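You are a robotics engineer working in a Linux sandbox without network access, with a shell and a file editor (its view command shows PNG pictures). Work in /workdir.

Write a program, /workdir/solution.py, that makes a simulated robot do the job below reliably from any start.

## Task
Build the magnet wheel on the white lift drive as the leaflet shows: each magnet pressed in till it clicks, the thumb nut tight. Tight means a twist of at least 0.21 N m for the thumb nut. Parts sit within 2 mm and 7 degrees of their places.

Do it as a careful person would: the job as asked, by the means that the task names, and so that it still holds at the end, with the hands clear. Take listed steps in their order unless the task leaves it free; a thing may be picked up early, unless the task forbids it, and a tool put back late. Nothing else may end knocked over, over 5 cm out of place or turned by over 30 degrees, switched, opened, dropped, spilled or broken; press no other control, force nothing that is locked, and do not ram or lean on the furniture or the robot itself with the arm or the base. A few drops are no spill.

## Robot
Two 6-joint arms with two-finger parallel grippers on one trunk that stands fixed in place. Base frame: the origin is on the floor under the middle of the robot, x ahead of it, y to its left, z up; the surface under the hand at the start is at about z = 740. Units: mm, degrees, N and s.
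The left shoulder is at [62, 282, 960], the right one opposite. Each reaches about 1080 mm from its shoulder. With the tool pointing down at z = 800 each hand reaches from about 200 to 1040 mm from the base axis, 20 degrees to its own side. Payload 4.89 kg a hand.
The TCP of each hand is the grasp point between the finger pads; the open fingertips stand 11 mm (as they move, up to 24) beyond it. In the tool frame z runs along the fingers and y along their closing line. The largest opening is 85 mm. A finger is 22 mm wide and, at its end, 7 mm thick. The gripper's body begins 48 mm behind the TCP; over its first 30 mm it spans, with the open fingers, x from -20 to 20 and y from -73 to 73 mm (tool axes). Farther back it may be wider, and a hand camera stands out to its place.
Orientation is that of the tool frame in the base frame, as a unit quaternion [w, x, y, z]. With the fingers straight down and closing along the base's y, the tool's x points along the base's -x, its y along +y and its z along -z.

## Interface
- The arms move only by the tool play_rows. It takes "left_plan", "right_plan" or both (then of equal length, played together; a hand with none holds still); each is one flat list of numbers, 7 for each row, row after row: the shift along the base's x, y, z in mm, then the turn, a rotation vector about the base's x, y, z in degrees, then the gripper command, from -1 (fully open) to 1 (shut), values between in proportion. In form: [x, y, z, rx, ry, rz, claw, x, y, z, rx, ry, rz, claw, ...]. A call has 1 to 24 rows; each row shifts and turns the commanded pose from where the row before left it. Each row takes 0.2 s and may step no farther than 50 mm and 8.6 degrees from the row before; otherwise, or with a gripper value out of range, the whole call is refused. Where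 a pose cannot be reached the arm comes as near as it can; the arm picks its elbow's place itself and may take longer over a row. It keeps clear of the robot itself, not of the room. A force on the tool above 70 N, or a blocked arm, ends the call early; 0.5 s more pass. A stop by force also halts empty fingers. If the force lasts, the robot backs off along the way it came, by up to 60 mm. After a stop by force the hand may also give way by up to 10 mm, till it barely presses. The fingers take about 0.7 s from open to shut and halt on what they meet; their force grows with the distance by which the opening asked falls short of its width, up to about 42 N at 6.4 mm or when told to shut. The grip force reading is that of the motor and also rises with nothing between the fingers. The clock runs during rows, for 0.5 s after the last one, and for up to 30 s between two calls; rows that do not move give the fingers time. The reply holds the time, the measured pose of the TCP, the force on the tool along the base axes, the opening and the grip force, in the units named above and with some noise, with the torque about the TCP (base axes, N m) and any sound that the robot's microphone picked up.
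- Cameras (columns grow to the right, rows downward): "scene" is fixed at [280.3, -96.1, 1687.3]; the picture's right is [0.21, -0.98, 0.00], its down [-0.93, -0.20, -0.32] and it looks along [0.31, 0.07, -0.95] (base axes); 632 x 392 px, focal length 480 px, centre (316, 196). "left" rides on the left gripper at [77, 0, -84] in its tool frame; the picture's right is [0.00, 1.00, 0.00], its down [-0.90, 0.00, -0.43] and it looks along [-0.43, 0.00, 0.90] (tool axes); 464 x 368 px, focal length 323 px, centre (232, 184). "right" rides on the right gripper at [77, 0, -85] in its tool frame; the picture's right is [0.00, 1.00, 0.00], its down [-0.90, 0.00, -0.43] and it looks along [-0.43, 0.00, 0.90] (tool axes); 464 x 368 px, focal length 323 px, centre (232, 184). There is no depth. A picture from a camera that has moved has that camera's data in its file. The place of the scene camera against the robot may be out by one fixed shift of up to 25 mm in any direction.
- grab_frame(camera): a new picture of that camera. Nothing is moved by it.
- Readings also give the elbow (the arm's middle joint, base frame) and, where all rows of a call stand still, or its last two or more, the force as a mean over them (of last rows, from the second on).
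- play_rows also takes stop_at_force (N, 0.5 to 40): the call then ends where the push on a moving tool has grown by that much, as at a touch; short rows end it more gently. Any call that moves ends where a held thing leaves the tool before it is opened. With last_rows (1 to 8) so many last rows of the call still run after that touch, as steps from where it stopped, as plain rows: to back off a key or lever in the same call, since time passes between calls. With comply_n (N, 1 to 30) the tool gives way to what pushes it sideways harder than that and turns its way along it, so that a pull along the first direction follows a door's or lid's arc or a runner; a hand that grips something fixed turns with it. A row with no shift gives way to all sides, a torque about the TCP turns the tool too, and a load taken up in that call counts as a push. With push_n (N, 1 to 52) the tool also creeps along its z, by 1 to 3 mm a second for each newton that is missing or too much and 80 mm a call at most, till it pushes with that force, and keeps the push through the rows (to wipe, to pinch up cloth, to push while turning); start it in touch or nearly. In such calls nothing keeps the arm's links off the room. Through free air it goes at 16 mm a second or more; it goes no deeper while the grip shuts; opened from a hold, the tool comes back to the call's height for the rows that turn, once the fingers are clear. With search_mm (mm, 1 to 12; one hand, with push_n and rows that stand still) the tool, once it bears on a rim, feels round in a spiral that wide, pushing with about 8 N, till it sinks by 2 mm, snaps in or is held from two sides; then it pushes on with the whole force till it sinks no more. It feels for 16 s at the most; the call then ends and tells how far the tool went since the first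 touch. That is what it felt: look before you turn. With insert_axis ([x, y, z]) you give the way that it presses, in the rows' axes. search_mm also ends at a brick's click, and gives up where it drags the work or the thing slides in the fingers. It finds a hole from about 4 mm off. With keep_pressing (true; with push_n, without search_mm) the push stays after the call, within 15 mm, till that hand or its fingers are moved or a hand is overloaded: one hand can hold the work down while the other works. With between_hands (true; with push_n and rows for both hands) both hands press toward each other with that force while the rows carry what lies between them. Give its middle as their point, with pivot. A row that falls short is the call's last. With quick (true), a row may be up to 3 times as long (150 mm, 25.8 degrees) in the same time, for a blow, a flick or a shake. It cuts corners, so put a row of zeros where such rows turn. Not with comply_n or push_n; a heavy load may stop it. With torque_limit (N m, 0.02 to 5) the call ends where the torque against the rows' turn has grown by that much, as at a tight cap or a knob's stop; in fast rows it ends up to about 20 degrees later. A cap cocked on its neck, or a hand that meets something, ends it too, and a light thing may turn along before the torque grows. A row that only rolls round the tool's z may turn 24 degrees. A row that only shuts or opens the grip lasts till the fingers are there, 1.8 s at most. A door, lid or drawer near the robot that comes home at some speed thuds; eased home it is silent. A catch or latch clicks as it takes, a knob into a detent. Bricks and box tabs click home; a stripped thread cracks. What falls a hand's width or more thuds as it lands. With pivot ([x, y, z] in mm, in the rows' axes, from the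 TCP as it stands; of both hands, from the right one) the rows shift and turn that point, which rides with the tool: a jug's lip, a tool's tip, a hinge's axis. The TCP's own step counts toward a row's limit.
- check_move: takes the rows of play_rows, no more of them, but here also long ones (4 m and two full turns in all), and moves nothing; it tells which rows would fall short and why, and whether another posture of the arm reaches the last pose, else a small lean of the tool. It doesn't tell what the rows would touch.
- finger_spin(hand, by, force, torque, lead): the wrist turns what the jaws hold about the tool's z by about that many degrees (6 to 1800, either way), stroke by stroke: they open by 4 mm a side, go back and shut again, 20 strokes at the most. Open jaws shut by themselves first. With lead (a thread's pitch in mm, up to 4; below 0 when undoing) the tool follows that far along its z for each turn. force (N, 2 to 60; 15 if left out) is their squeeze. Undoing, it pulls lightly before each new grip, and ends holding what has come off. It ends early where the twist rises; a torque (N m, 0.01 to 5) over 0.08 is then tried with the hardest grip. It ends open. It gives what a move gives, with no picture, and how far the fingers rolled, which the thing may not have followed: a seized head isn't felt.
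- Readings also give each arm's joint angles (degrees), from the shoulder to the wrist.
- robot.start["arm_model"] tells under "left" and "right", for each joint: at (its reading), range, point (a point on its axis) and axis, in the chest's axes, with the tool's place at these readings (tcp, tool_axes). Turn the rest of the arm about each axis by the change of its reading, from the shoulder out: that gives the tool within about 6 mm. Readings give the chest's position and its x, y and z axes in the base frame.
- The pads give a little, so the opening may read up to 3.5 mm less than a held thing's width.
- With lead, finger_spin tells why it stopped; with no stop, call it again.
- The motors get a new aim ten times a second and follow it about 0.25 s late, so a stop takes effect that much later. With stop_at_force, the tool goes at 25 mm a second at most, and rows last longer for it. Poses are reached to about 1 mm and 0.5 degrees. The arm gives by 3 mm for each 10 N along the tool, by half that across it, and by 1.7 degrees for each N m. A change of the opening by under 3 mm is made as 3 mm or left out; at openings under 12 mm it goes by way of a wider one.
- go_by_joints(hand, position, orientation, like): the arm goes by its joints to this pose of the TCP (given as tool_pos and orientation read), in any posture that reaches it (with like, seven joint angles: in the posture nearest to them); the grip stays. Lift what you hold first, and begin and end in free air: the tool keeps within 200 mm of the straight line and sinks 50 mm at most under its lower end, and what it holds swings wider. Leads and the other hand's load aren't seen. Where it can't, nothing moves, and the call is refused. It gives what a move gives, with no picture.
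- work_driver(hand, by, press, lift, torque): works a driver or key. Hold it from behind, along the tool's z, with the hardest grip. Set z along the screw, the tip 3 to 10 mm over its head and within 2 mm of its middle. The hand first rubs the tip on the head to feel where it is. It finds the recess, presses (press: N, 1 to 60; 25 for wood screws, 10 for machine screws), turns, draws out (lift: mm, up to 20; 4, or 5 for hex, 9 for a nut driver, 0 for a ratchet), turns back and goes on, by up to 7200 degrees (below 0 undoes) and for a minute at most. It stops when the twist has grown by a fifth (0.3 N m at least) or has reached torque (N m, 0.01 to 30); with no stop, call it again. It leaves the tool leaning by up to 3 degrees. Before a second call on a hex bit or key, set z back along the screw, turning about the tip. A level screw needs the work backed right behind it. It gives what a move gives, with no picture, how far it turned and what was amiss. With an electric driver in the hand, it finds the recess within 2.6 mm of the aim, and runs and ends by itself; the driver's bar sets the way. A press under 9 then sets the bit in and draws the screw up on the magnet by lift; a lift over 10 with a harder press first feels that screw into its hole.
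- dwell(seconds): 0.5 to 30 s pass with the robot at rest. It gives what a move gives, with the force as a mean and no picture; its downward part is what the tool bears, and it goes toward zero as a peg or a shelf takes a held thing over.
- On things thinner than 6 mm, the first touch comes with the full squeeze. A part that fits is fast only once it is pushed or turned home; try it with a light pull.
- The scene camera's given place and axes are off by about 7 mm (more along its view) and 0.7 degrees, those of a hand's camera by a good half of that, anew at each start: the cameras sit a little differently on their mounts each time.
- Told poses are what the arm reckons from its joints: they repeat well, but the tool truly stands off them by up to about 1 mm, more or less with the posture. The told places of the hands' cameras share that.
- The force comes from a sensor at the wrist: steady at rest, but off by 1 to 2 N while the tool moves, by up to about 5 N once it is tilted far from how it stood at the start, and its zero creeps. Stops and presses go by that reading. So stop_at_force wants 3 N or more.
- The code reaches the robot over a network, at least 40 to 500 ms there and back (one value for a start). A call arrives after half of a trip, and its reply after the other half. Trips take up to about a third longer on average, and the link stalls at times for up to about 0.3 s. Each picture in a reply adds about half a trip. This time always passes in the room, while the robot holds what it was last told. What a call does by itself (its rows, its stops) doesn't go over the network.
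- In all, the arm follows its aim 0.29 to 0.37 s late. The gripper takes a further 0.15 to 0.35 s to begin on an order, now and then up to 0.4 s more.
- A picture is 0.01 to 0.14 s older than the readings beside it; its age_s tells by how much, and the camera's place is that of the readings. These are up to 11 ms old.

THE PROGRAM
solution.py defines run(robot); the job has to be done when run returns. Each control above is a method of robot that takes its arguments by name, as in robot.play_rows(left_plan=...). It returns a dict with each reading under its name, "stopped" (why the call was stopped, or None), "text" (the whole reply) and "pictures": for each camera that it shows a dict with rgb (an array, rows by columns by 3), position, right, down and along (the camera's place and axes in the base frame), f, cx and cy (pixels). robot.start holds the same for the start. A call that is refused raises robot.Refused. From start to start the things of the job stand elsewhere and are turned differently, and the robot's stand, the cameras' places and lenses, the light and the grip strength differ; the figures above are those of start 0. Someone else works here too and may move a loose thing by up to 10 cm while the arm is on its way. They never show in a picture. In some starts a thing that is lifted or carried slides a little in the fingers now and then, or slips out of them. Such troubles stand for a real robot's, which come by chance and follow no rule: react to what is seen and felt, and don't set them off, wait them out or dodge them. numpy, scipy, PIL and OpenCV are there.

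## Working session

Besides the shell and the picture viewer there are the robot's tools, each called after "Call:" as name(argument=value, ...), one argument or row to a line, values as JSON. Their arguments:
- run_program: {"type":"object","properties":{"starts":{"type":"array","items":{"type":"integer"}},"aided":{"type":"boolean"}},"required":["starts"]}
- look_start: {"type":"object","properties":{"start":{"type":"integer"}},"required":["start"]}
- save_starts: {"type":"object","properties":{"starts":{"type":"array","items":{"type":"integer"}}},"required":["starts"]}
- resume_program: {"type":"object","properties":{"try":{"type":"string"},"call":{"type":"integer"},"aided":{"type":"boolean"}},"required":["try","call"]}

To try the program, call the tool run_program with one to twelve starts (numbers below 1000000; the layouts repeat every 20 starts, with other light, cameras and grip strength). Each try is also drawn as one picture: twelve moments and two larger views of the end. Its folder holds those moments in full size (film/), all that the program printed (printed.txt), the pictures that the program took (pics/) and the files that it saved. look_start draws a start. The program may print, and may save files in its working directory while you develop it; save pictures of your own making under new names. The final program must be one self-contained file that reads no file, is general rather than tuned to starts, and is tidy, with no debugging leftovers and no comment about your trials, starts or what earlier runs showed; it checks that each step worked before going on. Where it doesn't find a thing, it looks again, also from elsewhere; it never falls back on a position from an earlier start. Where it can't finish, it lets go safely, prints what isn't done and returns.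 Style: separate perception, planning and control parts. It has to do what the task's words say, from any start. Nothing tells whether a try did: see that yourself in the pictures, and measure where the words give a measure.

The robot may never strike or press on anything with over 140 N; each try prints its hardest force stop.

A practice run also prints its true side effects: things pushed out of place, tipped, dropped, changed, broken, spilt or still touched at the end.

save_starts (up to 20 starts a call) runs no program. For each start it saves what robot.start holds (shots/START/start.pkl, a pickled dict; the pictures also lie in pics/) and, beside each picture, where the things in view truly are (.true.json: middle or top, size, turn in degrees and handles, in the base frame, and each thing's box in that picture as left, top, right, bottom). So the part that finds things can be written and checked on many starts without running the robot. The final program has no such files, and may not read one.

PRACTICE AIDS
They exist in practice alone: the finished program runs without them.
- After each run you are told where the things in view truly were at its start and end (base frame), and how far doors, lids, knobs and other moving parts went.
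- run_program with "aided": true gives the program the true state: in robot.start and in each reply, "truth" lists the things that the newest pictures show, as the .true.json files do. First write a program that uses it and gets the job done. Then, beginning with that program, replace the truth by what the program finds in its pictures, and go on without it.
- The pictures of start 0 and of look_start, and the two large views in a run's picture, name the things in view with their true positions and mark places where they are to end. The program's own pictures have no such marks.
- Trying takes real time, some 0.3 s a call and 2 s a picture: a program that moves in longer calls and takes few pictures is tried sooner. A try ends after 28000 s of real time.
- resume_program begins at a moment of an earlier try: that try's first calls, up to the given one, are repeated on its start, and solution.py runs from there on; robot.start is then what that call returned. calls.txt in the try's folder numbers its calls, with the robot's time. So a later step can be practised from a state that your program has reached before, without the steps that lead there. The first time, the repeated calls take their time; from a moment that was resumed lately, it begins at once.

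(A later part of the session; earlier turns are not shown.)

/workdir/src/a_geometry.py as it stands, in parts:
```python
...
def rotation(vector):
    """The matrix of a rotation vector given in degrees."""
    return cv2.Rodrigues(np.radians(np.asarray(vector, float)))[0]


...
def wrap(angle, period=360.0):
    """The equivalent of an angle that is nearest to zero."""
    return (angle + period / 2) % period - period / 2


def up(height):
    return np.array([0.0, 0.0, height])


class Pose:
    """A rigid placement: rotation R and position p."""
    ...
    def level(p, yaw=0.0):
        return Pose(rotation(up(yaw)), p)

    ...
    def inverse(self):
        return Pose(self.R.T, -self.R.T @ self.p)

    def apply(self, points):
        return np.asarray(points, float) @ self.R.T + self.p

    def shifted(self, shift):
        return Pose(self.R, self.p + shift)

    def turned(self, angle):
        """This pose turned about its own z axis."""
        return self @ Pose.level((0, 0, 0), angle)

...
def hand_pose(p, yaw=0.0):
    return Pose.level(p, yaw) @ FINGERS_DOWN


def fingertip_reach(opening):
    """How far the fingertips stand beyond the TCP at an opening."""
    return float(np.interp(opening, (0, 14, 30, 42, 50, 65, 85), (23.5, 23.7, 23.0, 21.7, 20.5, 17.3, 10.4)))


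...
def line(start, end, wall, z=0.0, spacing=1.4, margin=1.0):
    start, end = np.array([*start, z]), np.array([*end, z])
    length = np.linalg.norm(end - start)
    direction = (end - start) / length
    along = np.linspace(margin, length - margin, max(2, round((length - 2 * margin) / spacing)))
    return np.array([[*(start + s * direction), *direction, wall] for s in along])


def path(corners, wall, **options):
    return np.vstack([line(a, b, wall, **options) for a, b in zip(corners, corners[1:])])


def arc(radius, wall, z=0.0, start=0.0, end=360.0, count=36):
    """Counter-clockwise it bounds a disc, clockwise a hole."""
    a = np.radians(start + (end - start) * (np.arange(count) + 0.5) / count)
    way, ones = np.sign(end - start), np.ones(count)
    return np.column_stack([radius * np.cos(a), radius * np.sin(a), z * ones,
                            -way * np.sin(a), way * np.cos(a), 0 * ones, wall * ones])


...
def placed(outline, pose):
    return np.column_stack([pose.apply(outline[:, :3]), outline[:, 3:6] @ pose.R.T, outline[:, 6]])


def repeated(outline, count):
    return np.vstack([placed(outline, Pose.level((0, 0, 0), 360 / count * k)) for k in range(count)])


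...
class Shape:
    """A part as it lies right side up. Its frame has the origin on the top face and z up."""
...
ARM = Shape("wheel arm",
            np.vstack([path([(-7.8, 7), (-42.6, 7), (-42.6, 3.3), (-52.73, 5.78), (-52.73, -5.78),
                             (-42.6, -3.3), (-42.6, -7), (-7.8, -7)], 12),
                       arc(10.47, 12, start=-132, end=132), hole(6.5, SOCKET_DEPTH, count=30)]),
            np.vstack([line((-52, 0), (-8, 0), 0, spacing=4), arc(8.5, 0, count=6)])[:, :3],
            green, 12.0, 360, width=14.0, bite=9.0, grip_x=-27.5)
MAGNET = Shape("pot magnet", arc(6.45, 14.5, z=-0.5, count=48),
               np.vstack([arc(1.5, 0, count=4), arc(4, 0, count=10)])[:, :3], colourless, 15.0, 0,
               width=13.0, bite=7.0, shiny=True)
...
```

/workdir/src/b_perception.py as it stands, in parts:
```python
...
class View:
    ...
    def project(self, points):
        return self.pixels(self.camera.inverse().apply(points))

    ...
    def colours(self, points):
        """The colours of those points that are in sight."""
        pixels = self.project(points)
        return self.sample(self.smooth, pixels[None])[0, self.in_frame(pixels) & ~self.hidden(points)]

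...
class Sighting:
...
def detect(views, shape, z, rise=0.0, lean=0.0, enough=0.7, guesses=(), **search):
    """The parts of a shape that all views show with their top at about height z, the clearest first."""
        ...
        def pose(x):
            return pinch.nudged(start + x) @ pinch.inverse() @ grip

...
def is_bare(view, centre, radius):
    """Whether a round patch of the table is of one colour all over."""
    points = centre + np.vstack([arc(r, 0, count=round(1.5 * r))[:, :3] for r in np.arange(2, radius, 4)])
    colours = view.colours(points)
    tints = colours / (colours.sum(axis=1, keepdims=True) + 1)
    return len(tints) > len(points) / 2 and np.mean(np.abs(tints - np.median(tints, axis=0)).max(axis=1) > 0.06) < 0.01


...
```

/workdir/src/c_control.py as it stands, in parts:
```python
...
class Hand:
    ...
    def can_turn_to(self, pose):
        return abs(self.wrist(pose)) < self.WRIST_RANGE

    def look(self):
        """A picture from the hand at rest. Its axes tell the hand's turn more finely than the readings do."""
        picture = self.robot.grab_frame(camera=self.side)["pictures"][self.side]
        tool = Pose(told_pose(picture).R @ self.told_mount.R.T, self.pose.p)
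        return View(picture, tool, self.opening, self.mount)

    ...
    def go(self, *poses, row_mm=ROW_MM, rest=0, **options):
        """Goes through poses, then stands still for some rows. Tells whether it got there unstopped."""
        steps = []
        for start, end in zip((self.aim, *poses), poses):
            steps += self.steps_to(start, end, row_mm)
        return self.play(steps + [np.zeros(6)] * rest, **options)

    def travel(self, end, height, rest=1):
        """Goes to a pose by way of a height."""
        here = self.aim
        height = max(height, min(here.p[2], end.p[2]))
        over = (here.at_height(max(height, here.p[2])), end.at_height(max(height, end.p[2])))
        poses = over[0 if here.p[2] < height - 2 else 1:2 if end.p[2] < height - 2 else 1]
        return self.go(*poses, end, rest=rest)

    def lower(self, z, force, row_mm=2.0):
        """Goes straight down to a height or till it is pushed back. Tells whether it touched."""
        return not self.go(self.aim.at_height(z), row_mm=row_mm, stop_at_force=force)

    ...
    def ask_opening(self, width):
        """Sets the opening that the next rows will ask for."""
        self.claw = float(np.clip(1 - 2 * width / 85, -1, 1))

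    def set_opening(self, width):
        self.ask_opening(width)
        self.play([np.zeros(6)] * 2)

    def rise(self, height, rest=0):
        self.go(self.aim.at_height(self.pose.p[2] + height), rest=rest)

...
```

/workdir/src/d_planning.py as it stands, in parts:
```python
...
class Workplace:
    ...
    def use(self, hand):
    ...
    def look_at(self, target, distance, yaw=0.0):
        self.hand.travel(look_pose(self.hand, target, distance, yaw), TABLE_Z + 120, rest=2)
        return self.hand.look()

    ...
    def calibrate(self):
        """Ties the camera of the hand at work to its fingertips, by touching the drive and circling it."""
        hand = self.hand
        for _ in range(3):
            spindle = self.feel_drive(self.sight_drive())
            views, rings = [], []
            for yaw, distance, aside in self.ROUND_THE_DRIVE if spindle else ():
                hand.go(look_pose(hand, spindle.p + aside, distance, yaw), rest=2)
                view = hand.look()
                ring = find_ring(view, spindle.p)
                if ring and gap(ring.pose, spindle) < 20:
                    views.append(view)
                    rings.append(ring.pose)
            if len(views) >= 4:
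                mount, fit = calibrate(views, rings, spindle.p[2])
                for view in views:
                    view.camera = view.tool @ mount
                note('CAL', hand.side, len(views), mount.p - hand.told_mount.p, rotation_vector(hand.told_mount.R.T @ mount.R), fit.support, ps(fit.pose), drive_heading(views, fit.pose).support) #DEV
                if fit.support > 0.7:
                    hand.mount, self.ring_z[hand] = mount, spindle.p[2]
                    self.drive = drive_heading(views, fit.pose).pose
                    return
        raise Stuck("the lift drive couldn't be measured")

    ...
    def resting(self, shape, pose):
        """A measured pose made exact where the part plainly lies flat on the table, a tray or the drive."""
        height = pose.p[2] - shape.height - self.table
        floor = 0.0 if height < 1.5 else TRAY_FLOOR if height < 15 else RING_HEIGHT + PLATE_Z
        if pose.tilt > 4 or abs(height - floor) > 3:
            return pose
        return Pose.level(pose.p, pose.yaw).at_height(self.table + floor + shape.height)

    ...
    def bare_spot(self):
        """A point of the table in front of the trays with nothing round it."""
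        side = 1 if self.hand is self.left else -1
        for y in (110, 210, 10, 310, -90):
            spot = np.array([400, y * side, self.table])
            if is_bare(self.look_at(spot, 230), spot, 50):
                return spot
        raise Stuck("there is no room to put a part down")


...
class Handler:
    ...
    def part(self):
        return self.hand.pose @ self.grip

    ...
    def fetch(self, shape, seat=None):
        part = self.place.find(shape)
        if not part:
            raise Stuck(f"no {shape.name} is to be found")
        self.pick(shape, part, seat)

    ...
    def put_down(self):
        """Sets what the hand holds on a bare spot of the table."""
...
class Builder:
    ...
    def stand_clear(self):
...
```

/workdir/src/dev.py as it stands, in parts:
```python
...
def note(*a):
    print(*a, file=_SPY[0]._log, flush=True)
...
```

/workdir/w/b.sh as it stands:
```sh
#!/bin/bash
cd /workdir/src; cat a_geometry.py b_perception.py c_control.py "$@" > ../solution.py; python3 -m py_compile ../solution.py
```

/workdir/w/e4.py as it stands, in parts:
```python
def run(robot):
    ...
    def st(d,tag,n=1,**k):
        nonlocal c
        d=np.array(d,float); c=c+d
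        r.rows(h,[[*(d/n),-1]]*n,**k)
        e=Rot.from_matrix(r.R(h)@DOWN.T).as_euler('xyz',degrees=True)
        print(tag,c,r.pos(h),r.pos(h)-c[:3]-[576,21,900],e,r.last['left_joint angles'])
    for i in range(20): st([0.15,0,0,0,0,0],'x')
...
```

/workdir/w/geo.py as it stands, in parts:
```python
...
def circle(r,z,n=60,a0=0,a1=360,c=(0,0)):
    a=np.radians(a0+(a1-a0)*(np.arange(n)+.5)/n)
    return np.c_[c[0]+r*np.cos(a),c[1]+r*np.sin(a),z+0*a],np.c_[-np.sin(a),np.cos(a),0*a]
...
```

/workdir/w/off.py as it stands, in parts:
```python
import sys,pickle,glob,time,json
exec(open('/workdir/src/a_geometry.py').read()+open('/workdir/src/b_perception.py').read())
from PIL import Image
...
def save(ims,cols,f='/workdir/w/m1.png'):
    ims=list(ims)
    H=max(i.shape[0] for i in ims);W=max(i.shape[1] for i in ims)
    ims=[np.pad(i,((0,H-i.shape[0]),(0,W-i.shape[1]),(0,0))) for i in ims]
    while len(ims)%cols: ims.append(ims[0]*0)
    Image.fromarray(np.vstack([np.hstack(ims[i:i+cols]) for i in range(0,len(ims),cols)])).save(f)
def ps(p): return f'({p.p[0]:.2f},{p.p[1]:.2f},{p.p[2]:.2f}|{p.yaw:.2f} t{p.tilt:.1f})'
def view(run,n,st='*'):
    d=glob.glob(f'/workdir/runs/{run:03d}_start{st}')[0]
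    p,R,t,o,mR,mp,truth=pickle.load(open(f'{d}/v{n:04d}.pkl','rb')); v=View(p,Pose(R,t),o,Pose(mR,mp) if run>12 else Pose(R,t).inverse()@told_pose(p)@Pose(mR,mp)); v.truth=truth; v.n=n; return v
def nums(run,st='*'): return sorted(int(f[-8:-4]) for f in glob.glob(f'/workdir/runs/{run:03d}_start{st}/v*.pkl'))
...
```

View /workdir/w/m1.png

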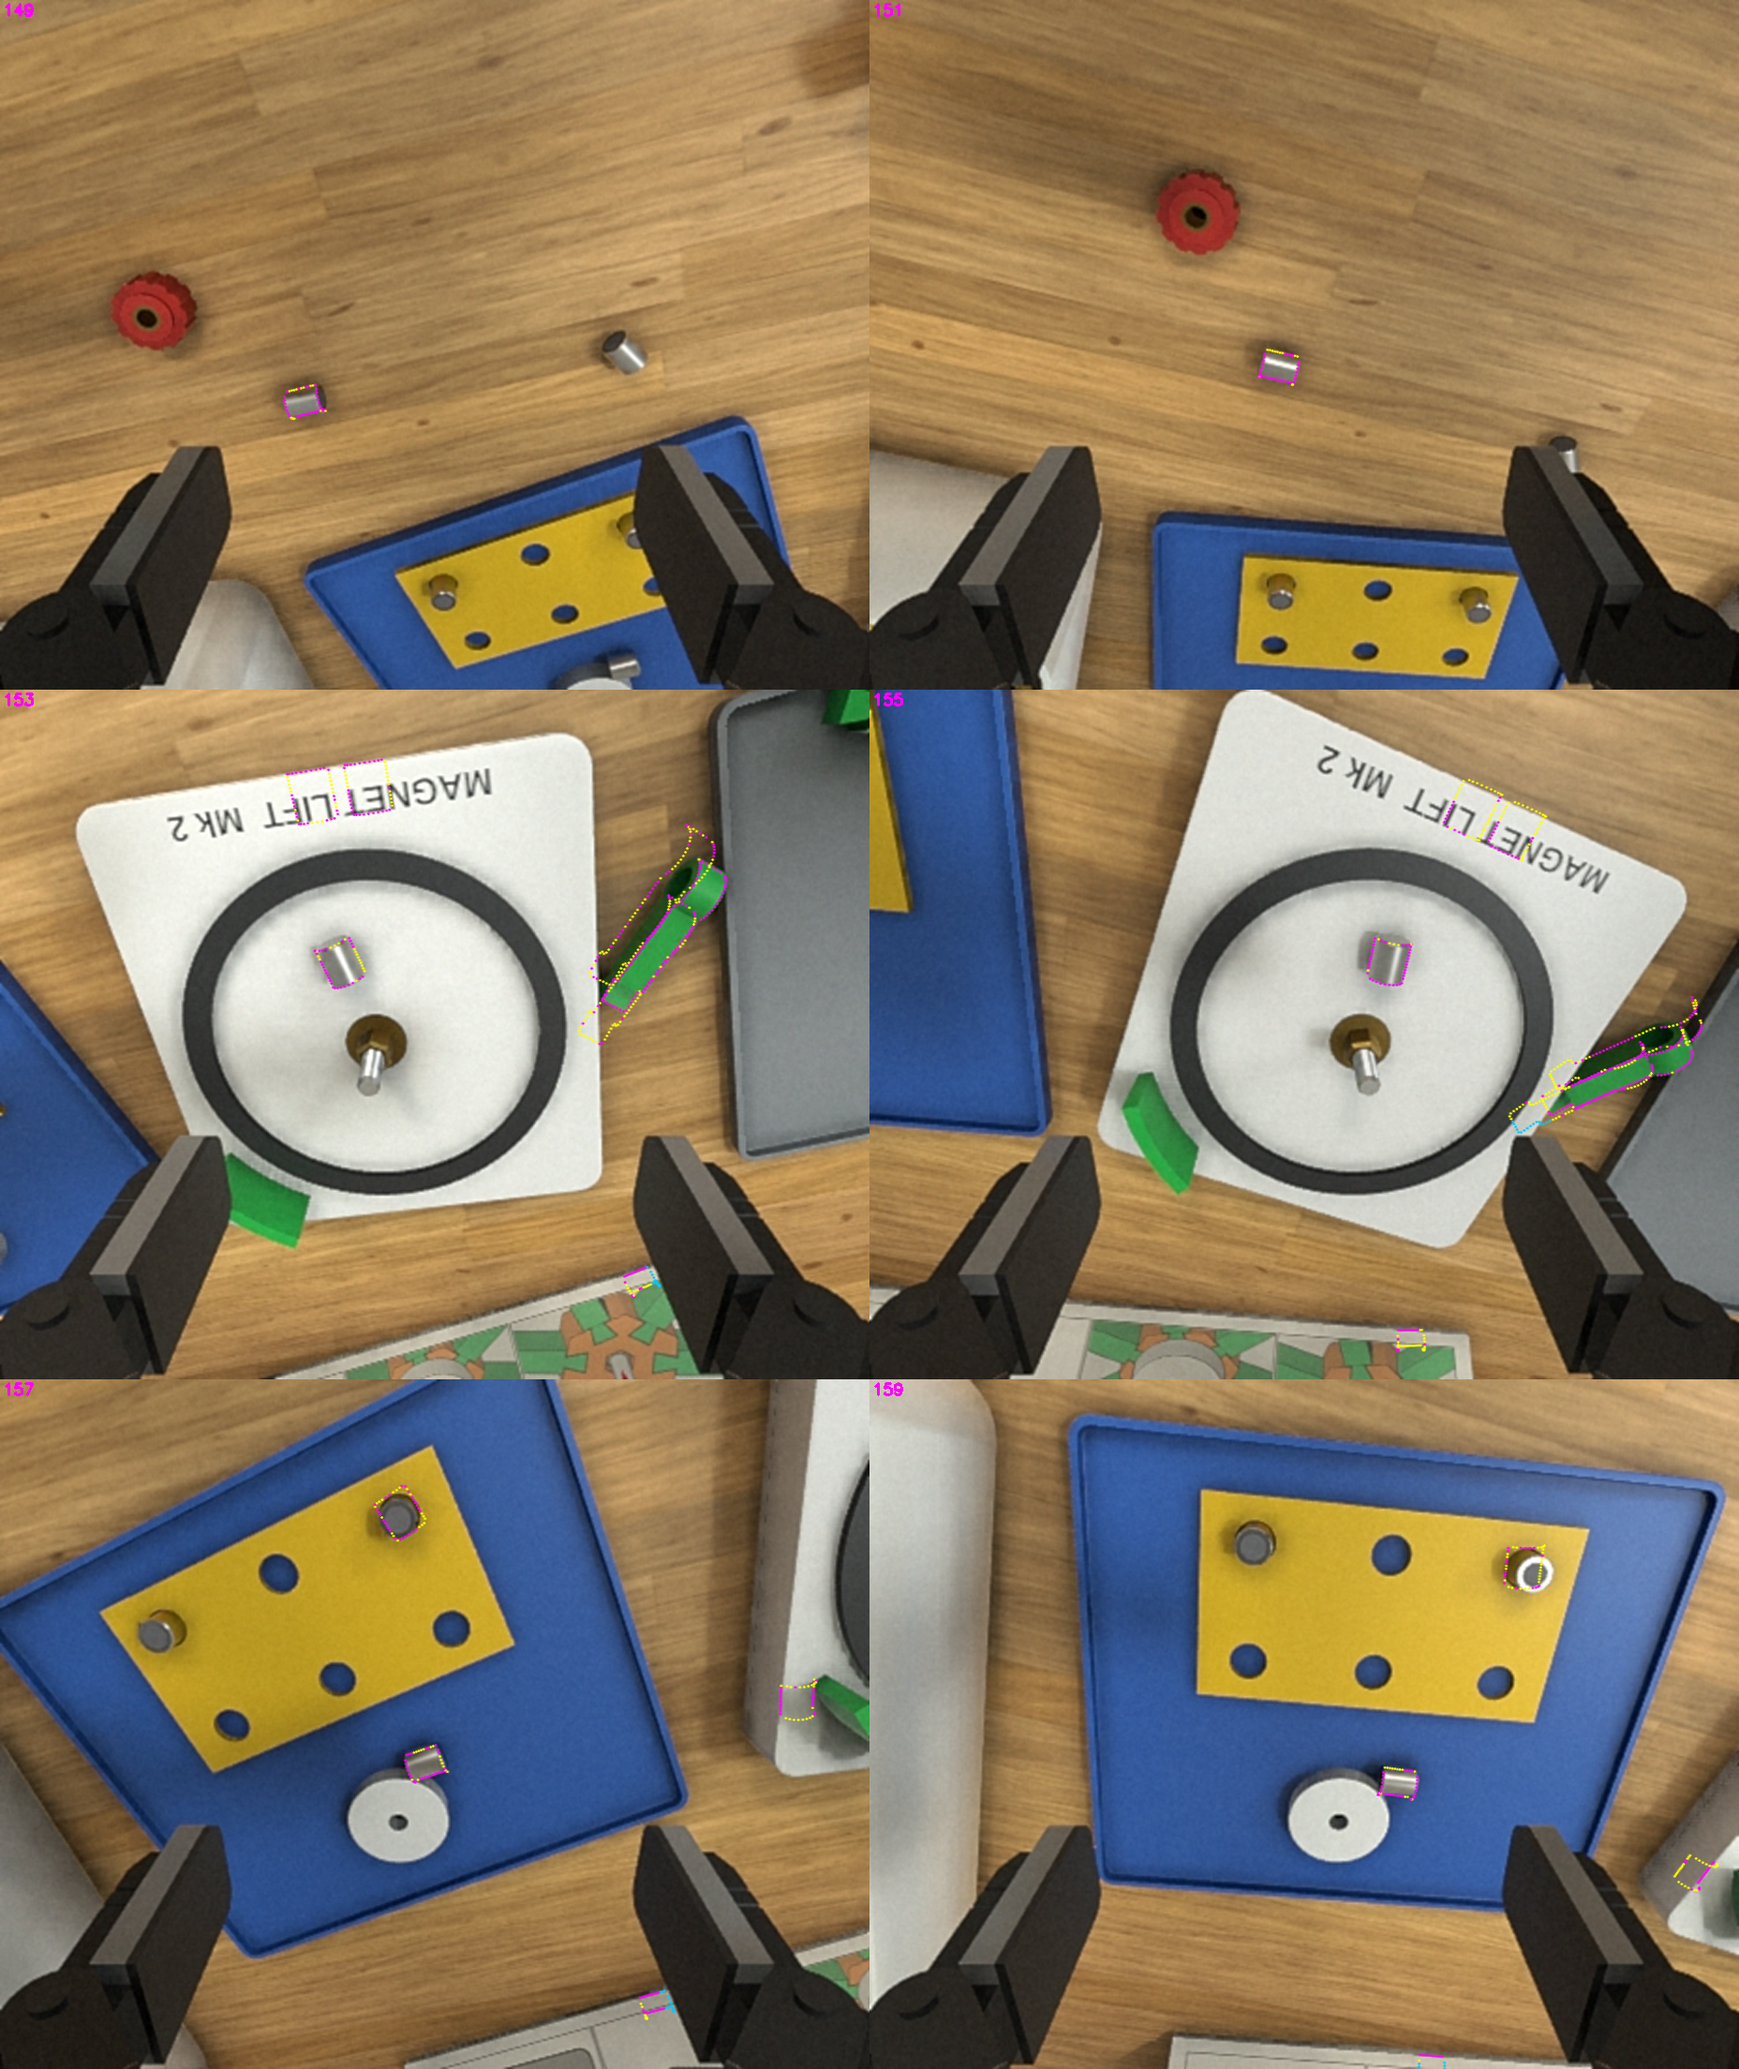

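```bash
cd /workdir/src; cp a_geometry.py old_a1.py; cp b_perception.py old_b1.py; cp d_planning.py old_d2.py
python3 - <<'E'
s=open('a_geometry.py').read()
s=s.rstrip('\n')+'''

# Arms and magnets as they may lie after a fall. A lying magnet's origin is on its axis.
HALF_ARM = np.vstack([path([(-7.8, 7), (-42.6, 7), (-42.6, 3.3), (-52.73, 5.78)], 0),
                      arc(10.47, 0, start=10, end=132, count=16)])

ARM_ON_SIDE = Shape("wheel arm",
                    placed(np.vstack([HALF_ARM, placed(HALF_ARM, Pose(p=up(-12)))]),
                           Pose(rotation((0, -4.7, 0)), (21.6, 0, -5.3)) @ Pose(rotation((90, 0, 0)), (0, -6, 0))),
                    line((-30, 0), (28, 0), 0, spacing=4)[:, :3], green, 15.7, 360, width=12.0, bite=10.0)

LYING_MAGNET = Shape("pot magnet",
                     np.vstack([repeated(line((-7.5, -6.5), (7.5, -6.5), 0, spacing=1), 2),
                                repeated(placed(arc(6.4, 0, z=7.3, start=110, end=250, count=10),
                                                Pose(rotation((0, 90, 0)))), 2)]),
                     arc(4, 0, z=3.0, count=10)[:, :3], colourless, 6.5, 180, width=13.0, bite=5.0, shiny=True)


'''
open('a_geometry.py','w').write(s)
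E
cat > x6.py <<'E'


# ---- experiment: tip parts over
def _tip(h, shape, part, spot):
    pl, hand = h.place, h.hand
    way = 110 if hand is pl.left else -110
    if not shape.period: part = Pose.level(part.p, way)
    turns = (90, -90) if shape.name == ARM.name else (0, 180)
    frame = min((part.turned(t) for t in turns if hand.can_turn_to(part.turned(t))), key=lambda f: abs(wrap(f.yaw - way)))
    pts = (frame.inverse() @ part).apply(shape.outline[:, :3]); low, high = pts.min(0), pts.max(0)
    span = high[1] - low[1]
    corner = frame @ Pose(rotation((0, -10, 0)), (high[0] - 2, (low[1] + high[1]) / 2, 5.3 - shape.height))
    hold = hand_pose((-11, 0, fingertip_reach(span)))
    hand.ask_opening(span + 14)
    hand.travel((corner @ hold).shifted(up(30)), pl.carry)
    hand.go(corner @ hold, row_mm=4, stop_at_force=6)
    hand.set_opening(0)
    down = Pose.level(spot + up(2), way) @ Pose(rotation((0, 72, 0))) @ hold
    hand.rise(60)
    hand.go(down.shifted(up(60)), down.shifted(up(12)), rest=1)
    note('joints', hand.reading[hand.side + '_joint angles'], hand.reading[hand.side + '_elbow'])
    hand.look()
    hand.lower(down.p[2] - 6, 4, row_mm=1)
    note('down', hand.pose.p - down.p)
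    hand.set_opening(span + 12)
    hand.rise(80)

def _exp(robot):
    b = Builder(robot); pl, h = b.place, b.handler
    pl.use(pl.left)
    for shape, other in ((ARM, ARM_ON_SIDE), (MAGNET, LYING_MAGNET)):
        h.fetch(shape, Pose.level((400, 0, 0), 0)); h.put_down()
        spot = np.array([400, 110 if h.hand is pl.left else -110, pl.table])
        for k in range(5):
            h.hand.ask_opening(85)
            views = [pl.look_at(spot, 210, yaw) for yaw in (0, -50, 50)]
            fits = [(f, lie) for lie in (shape, other) for f in detect(views, lie, pl.table + lie.height, rise=3, lean=4, enough=0.4, near=spot, radius=50)]
            note('ID', [(lie is shape, ps(f.pose), round(f.support, 2)) for f, lie in fits])
            note('TRUE', [(t['centre'], t['yaw'], t['tilt']) for t in robot.truth if t['name'] == shape.name and t['centre'][0] < 470])
            if not fits or k == 4: break
            f, lie = max(fits, key=lambda r: r[0].support)
            _tip(h, lie, pl.resting(lie, f.pose), spot)
    b.stand_clear()
_run = _exp
E
../w/b.sh d_planning.py dev.py x6.py
cd ../w; cat > q3.py <<'E'
exec(open('off.py').read())
vs=[view(17,153),view(17,155)]
print([(ps(f.pose),f.support) for f in detect(vs,ARM_ON_SIDE,755.7,rise=3,lean=4,enough=.5)], ARM_ON_SIDE.outline[:,:3].min(0), ARM_ON_SIDE.outline[:,:3].max(0))
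for a in (149,157):
  vs=[view(17,a),view(17,a+2)]
  print([(ps(f.pose),f.support) for f in detect(vs,LYING_MAGNET,748.5,rise=3,lean=4,enough=.4)])
E
python3 q3.py
```

```text
[('(583.93,122.29,755.28|138.11 t1.0)', 0.9308510638297872), ('(592.99,114.19,754.09|138.15 t5.8)', 0.5524861878453039), ('(570.36,118.88,756.77|137.59 t10.6)', 0.5319148936170213)] [-30.44  -6.    -5.34] [31.53  6.    5.16]
[('(429.95,-334.70,746.63|87.55 t0.0)', 0.5869565217391305)]
[('(632.10,-221.34,750.33|99.13 t0.0)', 0.8478260869565217)]
```

Call:
run_program(
  starts=[7,13],
  aided=true,
)

```text
start 7: the program crashed; ended at 64 s after 24 calls; force stops 0; side effects: none; picture: runs/019_start7/film.png
truly, at the start (base frame, mm): lift drive middle [582.0, 8.0, 772.0], turned -97.0 degrees; wheel hub middle [642.0, -165.0, 751.0], turned -66.0 degrees; wheel arm middle [543.0, 312.0, 750.0], turned -86.0 degrees; wheel arm middle [543.0, 208.0, 750.0], turned 84.0 degrees; wheel arm middle [605.0, 312.0, 750.0], turned -96.0 degrees; wheel arm middle [605.0, 208.0, 750.0], turned 95.0 degrees; wheel arm middle [667.0, 312.0, 750.0], turned -82.0 degrees; wheel arm middle [667.0, 208.0, 750.0], turned 88.0 degrees; clamp disc middle [654.0, -240.0, 749.0], turned -80.0 degrees; pot magnet middle [533.0, -204.0, 751.0], turned 100.0 degrees; pot magnet middle [541.0, -253.0, 751.0], turned 100.0 degrees; pot magnet middle [549.0, -302.0, 751.0], turned 100.0 degrees; pot magnet middle [578.0, -196.0, 751.0], turned 100.0 degrees; pot magnet middle [586.0, -246.0, 751.0], turned 100.0 degrees; pot magnet middle [595.0, -295.0, 751.0], turned 100.0 degrees; thumb nut middle [666.0, -307.0, 751.0], turned 100.0 degrees
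truly, at the end (base frame, mm): lift drive middle [582.0, 8.0, 772.0], turned -97.0 degrees; wheel hub middle [642.0, -165.0, 751.0], turned -66.0 degrees; wheel arm middle [543.0, 312.0, 750.0], turned -86.0 degrees; wheel arm middle [540.0, 238.0, 750.0], turned 83.0 degrees; wheel arm middle [605.0, 312.0, 750.0], turned -96.0 degrees; wheel arm middle [605.0, 208.0, 750.0], turned 95.0 degrees; wheel arm middle [667.0, 312.0, 750.0], turned -82.0 degrees; wheel arm middle [667.0, 208.0, 750.0], turned 88.0 degrees; clamp disc middle [654.0, -240.0, 749.0], turned -80.0 degrees; pot magnet middle [533.0, -204.0, 751.0], turned 100.0 degrees; pot magnet middle [541.0, -253.0, 751.0], turned 100.0 degrees; pot magnet middle [549.0, -302.0, 751.0], turned 100.0 degrees; pot magnet middle [578.0, -196.0, 751.0], turned 100.0 degrees; pot magnet middle [586.0, -246.0, 751.0], turned 100.0 degrees; pot magnet middle [595.0, -295.0, 751.0], turned 100.0 degrees; thumb nut middle [666.0, -307.0, 751.0], turned 100.0 degrees
Traceback (most recent call last):
  File "solution.py", line 1254, in run
    _run(_SPY[0])
    ~~~~^^^^^^^^^
  File "solution.py", line 1286, in _exp
    h.fetch(shape, Pose.level((400, 0, 0), 0)); h.put_down()
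    ~~~~~~~^^^^^^^^^^^^^^^^^^^^^^^^^^^^^^^^^^^
  File "solution.py", line 970, in fetch
    self.pick(shape, part, seat)
    ~~~~~~~~~^^^^^^^^^^^^^^^^^^^
  File "solution.py", line 948, in pick
    part = self.approach(shape, part, turn)
  File "solution.py", line 939, in approach
    raise Setback(f"the {shape.name} isn't where it was")
<run_path>.Setback: the wheel arm isn't where it was

start 13: the program crashed; ended at 97 s after 37 calls; force stops 0; side effects: wheel arm2 is still touched; picture: runs/019_start13/film.png
truly, at the start (base frame, mm): lift drive middle [727.0, 74.0, 772.0], turned -82.0 degrees; wheel hub middle [755.0, -105.0, 751.0], turned -76.0 degrees; wheel arm middle [643.0, 362.0, 750.0], turned -86.0 degrees; wheel arm middle [643.0, 258.0, 750.0], turned 84.0 degrees; wheel arm middle [705.0, 362.0, 750.0], turned -96.0 degrees; wheel arm middle [705.0, 258.0, 750.0], turned 95.0 degrees; wheel arm middle [767.0, 362.0, 750.0], turned -82.0 degrees; wheel arm middle [767.0, 258.0, 750.0], turned 88.0 degrees; clamp disc middle [755.0, -181.0, 749.0], turned -90.0 degrees; pot magnet middle [641.0, -125.0, 751.0], turned 90.0 degrees; pot magnet middle [641.0, -175.0, 751.0], turned 90.0 degrees; pot magnet middle [641.0, -225.0, 751.0], turned 90.0 degrees; pot magnet middle [687.0, -125.0, 751.0], turned 90.0 degrees; pot magnet middle [687.0, -175.0, 751.0], turned 90.0 degrees; pot magnet middle [687.0, -225.0, 751.0], turned 90.0 degrees; thumb nut middle [755.0, -249.0, 751.0], turned 90.0 degrees
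truly, at the end (base frame, mm): lift drive middle [727.0, 74.0, 772.0], turned -82.0 degrees; wheel hub middle [755.0, -105.0, 751.0], turned -76.0 degrees; wheel arm middle [643.0, 362.0, 750.0], turned -86.0 degrees; wheel arm middle [387.0, -92.0, 838.0], turned 0.0 degrees; wheel arm middle [705.0, 362.0, 750.0], turned -96.0 degrees; wheel arm middle [705.0, 258.0, 750.0], turned 95.0 degrees; wheel arm middle [767.0, 362.0, 750.0], turned -82.0 degrees; wheel arm middle [767.0, 258.0, 750.0], turned 88.0 degrees; clamp disc middle [755.0, -181.0, 749.0], turned -90.0 degrees; pot magnet middle [641.0, -125.0, 751.0], turned 90.0 degrees; pot magnet middle [641.0, -175.0, 751.0], turned 90.0 degrees; pot magnet middle [641.0, -225.0, 751.0], turned 90.0 degrees; pot magnet middle [687.0, -125.0, 751.0], turned 90.0 degrees; pot magnet middle [687.0, -175.0, 751.0], turned 90.0 degrees; pot magnet middle [687.0, -225.0, 751.0], turned 90.0 degrees; thumb nut middle [755.0, -249.0, 751.0], turned 90.0 degrees
Traceback (most recent call last):
  File "solution.py", line 1254, in run
    _run(_SPY[0])
    ~~~~^^^^^^^^^
  File "solution.py", line 1286, in _exp
    h.fetch(shape, Pose.level((400, 0, 0), 0)); h.put_down()
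                                                ~~~~~~~~~~^^
  File "solution.py", line 1047, in put_down
    spot = self.place.bare_spot()
  File "solution.py", line 887, in bare_spot
    raise Stuck("there is no room to put a part down")
<run_path>.Stuck: there is no room to put a part down
```

```bash
cd /workdir/w; cat > q4.py <<'E'
exec(open('off.py').read())
ns=nums(19,13)[-4:]
ims=[]
for n,y in zip(ns,(210,10,310,-90)):
    v=view(19,n,13); c=np.array([400,y,740.])
    points = c + np.vstack([arc(r, 0, count=round(1.5 * r))[:, :3] for r in np.arange(2, 50, 4)])
    col=v.colours(points); t=col/(col.sum(1,keepdims=True)+1); d=np.abs(t-np.median(t,0)).max(1)
    print(n,len(col),len(points),np.percentile(d,[50,90,95,99,100]).round(3))
    im=v.rgb.copy()
    for u in v.project(points): cv2.circle(im,(int(u[0]),int(u[1])),0,(255,0,255))
    ims.append(im)
save(ims,2)
E
python3 q4.py
```

```text
31 389 432 [0.01 0.25 0.26 0.27 0.27]
33 387 432 [0.01 0.27 0.28 0.29 0.29]
35 389 432 [0.01 0.25 0.26 0.27 0.27]
37 390 432 [0.01 0.27 0.29 0.3  0.3 ]
```

View /workdir/w/m1.png

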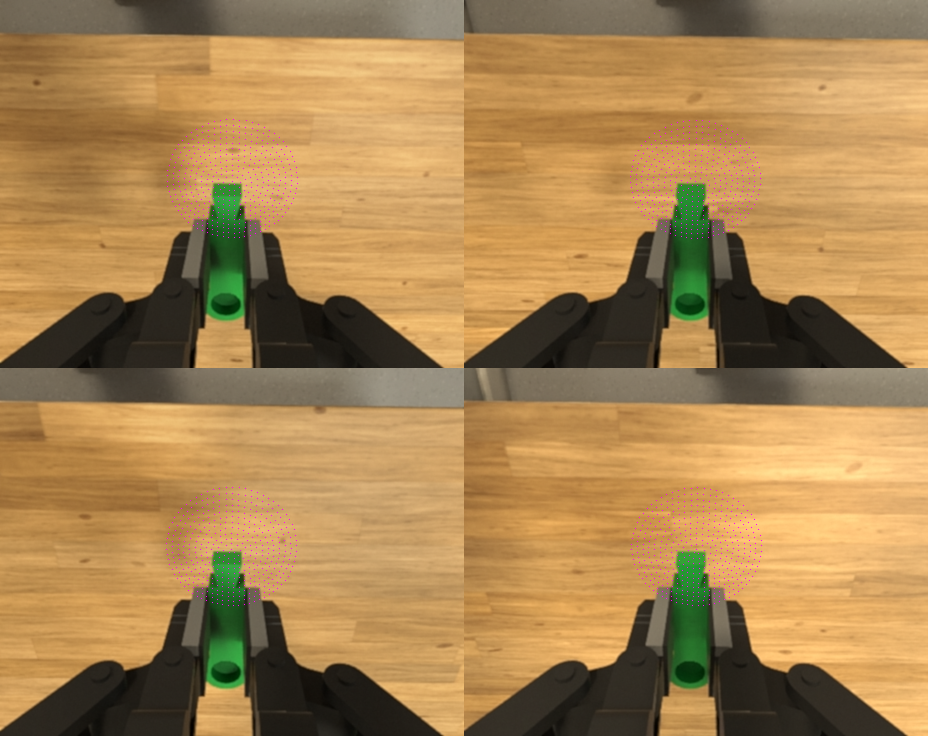

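```bash
cd /workdir/src; python3 - <<'E'
s=open('d_planning.py').read()
s=s.replace('''            if is_bare(self.look_at(spot, 230), spot, 50):
''','''            if is_bare(self.look_at(spot + (65, 0, 0), 260), spot, 50):         # the load hides the picture's middle
''')
open('d_planning.py','w').write(s)
s=open('x6.py').read()
s=s.replace("        h.fetch(shape, Pose.level((400, 0, 0), 0)); h.put_down()\n","""        for _ in range(3):
            try: h.fetch(shape, Pose.level((400, 0, 0), 0)); break
            except Setback: pass
        h.put_down()
""")
open('x6.py','w').write(s)
E
../w/b.sh d_planning.py dev.py x6.py
```

```text
(no output)
```

Call:
run_program(
  starts=[7,13],
  aided=true,
)

```text
start 7: the program ran to its end; ended at 447 s after 181 calls; force stops 0; side effects: none; picture: runs/020_start7/film.png
truly, at the start (base frame, mm): lift drive middle [582.0, 8.0, 772.0], turned -97.0 degrees; wheel hub middle [642.0, -165.0, 751.0], turned -66.0 degrees; wheel arm middle [543.0, 312.0, 750.0], turned -86.0 degrees; wheel arm middle [543.0, 208.0, 750.0], turned 84.0 degrees; wheel arm middle [605.0, 312.0, 750.0], turned -96.0 degrees; wheel arm middle [605.0, 208.0, 750.0], turned 95.0 degrees; wheel arm middle [667.0, 312.0, 750.0], turned -82.0 degrees; wheel arm middle [667.0, 208.0, 750.0], turned 88.0 degrees; clamp disc middle [654.0, -240.0, 749.0], turned -80.0 degrees; pot magnet middle [533.0, -204.0, 751.0], turned 100.0 degrees; pot magnet middle [541.0, -253.0, 751.0], turned 100.0 degrees; pot magnet middle [549.0, -302.0, 751.0], turned 100.0 degrees; pot magnet middle [578.0, -196.0, 751.0], turned 100.0 degrees; pot magnet middle [586.0, -246.0, 751.0], turned 100.0 degrees; pot magnet middle [595.0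, -295.0, 751.0], turned 100.0 degrees; thumb nut middle [666.0, -307.0, 751.0], turned 100.0 degrees
truly, at the end (base frame, mm): lift drive middle [582.0, 8.0, 772.0], turned -97.0 degrees; wheel hub middle [642.0, -165.0, 751.0], turned -66.0 degrees; wheel arm middle [543.0, 312.0, 750.0], turned -86.0 degrees; wheel arm middle [355.0, 160.0, 746.0], turned 30.0 degrees; wheel arm middle [605.0, 312.0, 750.0], turned -96.0 degrees; wheel arm middle [605.0, 208.0, 750.0], turned 95.0 degrees; wheel arm middle [667.0, 312.0, 750.0], turned -82.0 degrees; wheel arm middle [667.0, 208.0, 750.0], turned 88.0 degrees; clamp disc middle [654.0, -240.0, 749.0], turned -80.0 degrees; pot magnet middle [533.0, -204.0, 751.0], turned 100.0 degrees; pot magnet middle [541.0, -253.0, 751.0], turned 100.0 degrees; pot magnet middle [549.0, -302.0, 751.0], turned 100.0 degrees; pot magnet middle [578.0, -196.0, 751.0], turned 100.0 degrees; pot magnet middle [382.0, -154.0, 747.0], turned -156.0 degrees; pot magnet middle [595.0, -295.0, 751.0], turned 100.0 degrees; arm tray middle [605.0, 260.0, 744.0], turned -90.0 degrees

start 13: the program ran to its end; ended at 539 s after 196 calls; force stops 0; side effects: none; picture: runs/020_start13/film.png
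truly, at the start (base frame, mm): lift drive middle [727.0, 74.0, 772.0], turned -82.0 degrees; wheel hub middle [755.0, -105.0, 751.0], turned -76.0 degrees; wheel arm middle [643.0, 362.0, 750.0], turned -86.0 degrees; wheel arm middle [643.0, 258.0, 750.0], turned 84.0 degrees; wheel arm middle [705.0, 362.0, 750.0], turned -96.0 degrees; wheel arm middle [705.0, 258.0, 750.0], turned 95.0 degrees; wheel arm middle [767.0, 362.0, 750.0], turned -82.0 degrees; wheel arm middle [767.0, 258.0, 750.0], turned 88.0 degrees; clamp disc middle [755.0, -181.0, 749.0], turned -90.0 degrees; pot magnet middle [641.0, -125.0, 751.0], turned 90.0 degrees; pot magnet middle [641.0, -175.0, 751.0], turned 90.0 degrees; pot magnet middle [641.0, -225.0, 751.0], turned 90.0 degrees; pot magnet middle [687.0, -125.0, 751.0], turned 90.0 degrees; pot magnet middle [687.0, -175.0, 751.0], turned 90.0 degrees; pot magnet middle [687.0, -225.0, 751.0], turned 90.0 degrees; thumb nut middle [755.0, -249.0, 751.0], turned 90.0 degrees
truly, at the end (base frame, mm): lift drive middle [727.0, 74.0, 772.0], turned -82.0 degrees; wheel hub middle [755.0, -105.0, 751.0], turned -76.0 degrees; wheel arm middle [643.0, 362.0, 750.0], turned -86.0 degrees; wheel arm middle [382.0, 134.0, 749.0], turned 0.0 degrees; wheel arm middle [705.0, 362.0, 750.0], turned -96.0 degrees; wheel arm middle [705.0, 258.0, 750.0], turned 95.0 degrees; wheel arm middle [767.0, 362.0, 750.0], turned -82.0 degrees; wheel arm middle [767.0, 258.0, 750.0], turned 88.0 degrees; clamp disc middle [755.0, -181.0, 749.0], turned -90.0 degrees; pot magnet middle [641.0, -125.0, 751.0], turned 90.0 degrees; pot magnet middle [641.0, -175.0, 751.0], turned 90.0 degrees; pot magnet middle [687.0, -125.0, 751.0], turned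 90.0 degrees; pot magnet middle [687.0, -175.0, 751.0], turned 90.0 degrees; arm tray middle [705.0, 310.0, 744.0], turned -90.0 degrees; magnet tray middle [705.0, -175.0, 744.0], turned -90.0 degrees; magnet wheel leaflet middle [986.0, 84.0, 873.0], turned -80.0 degrees
```

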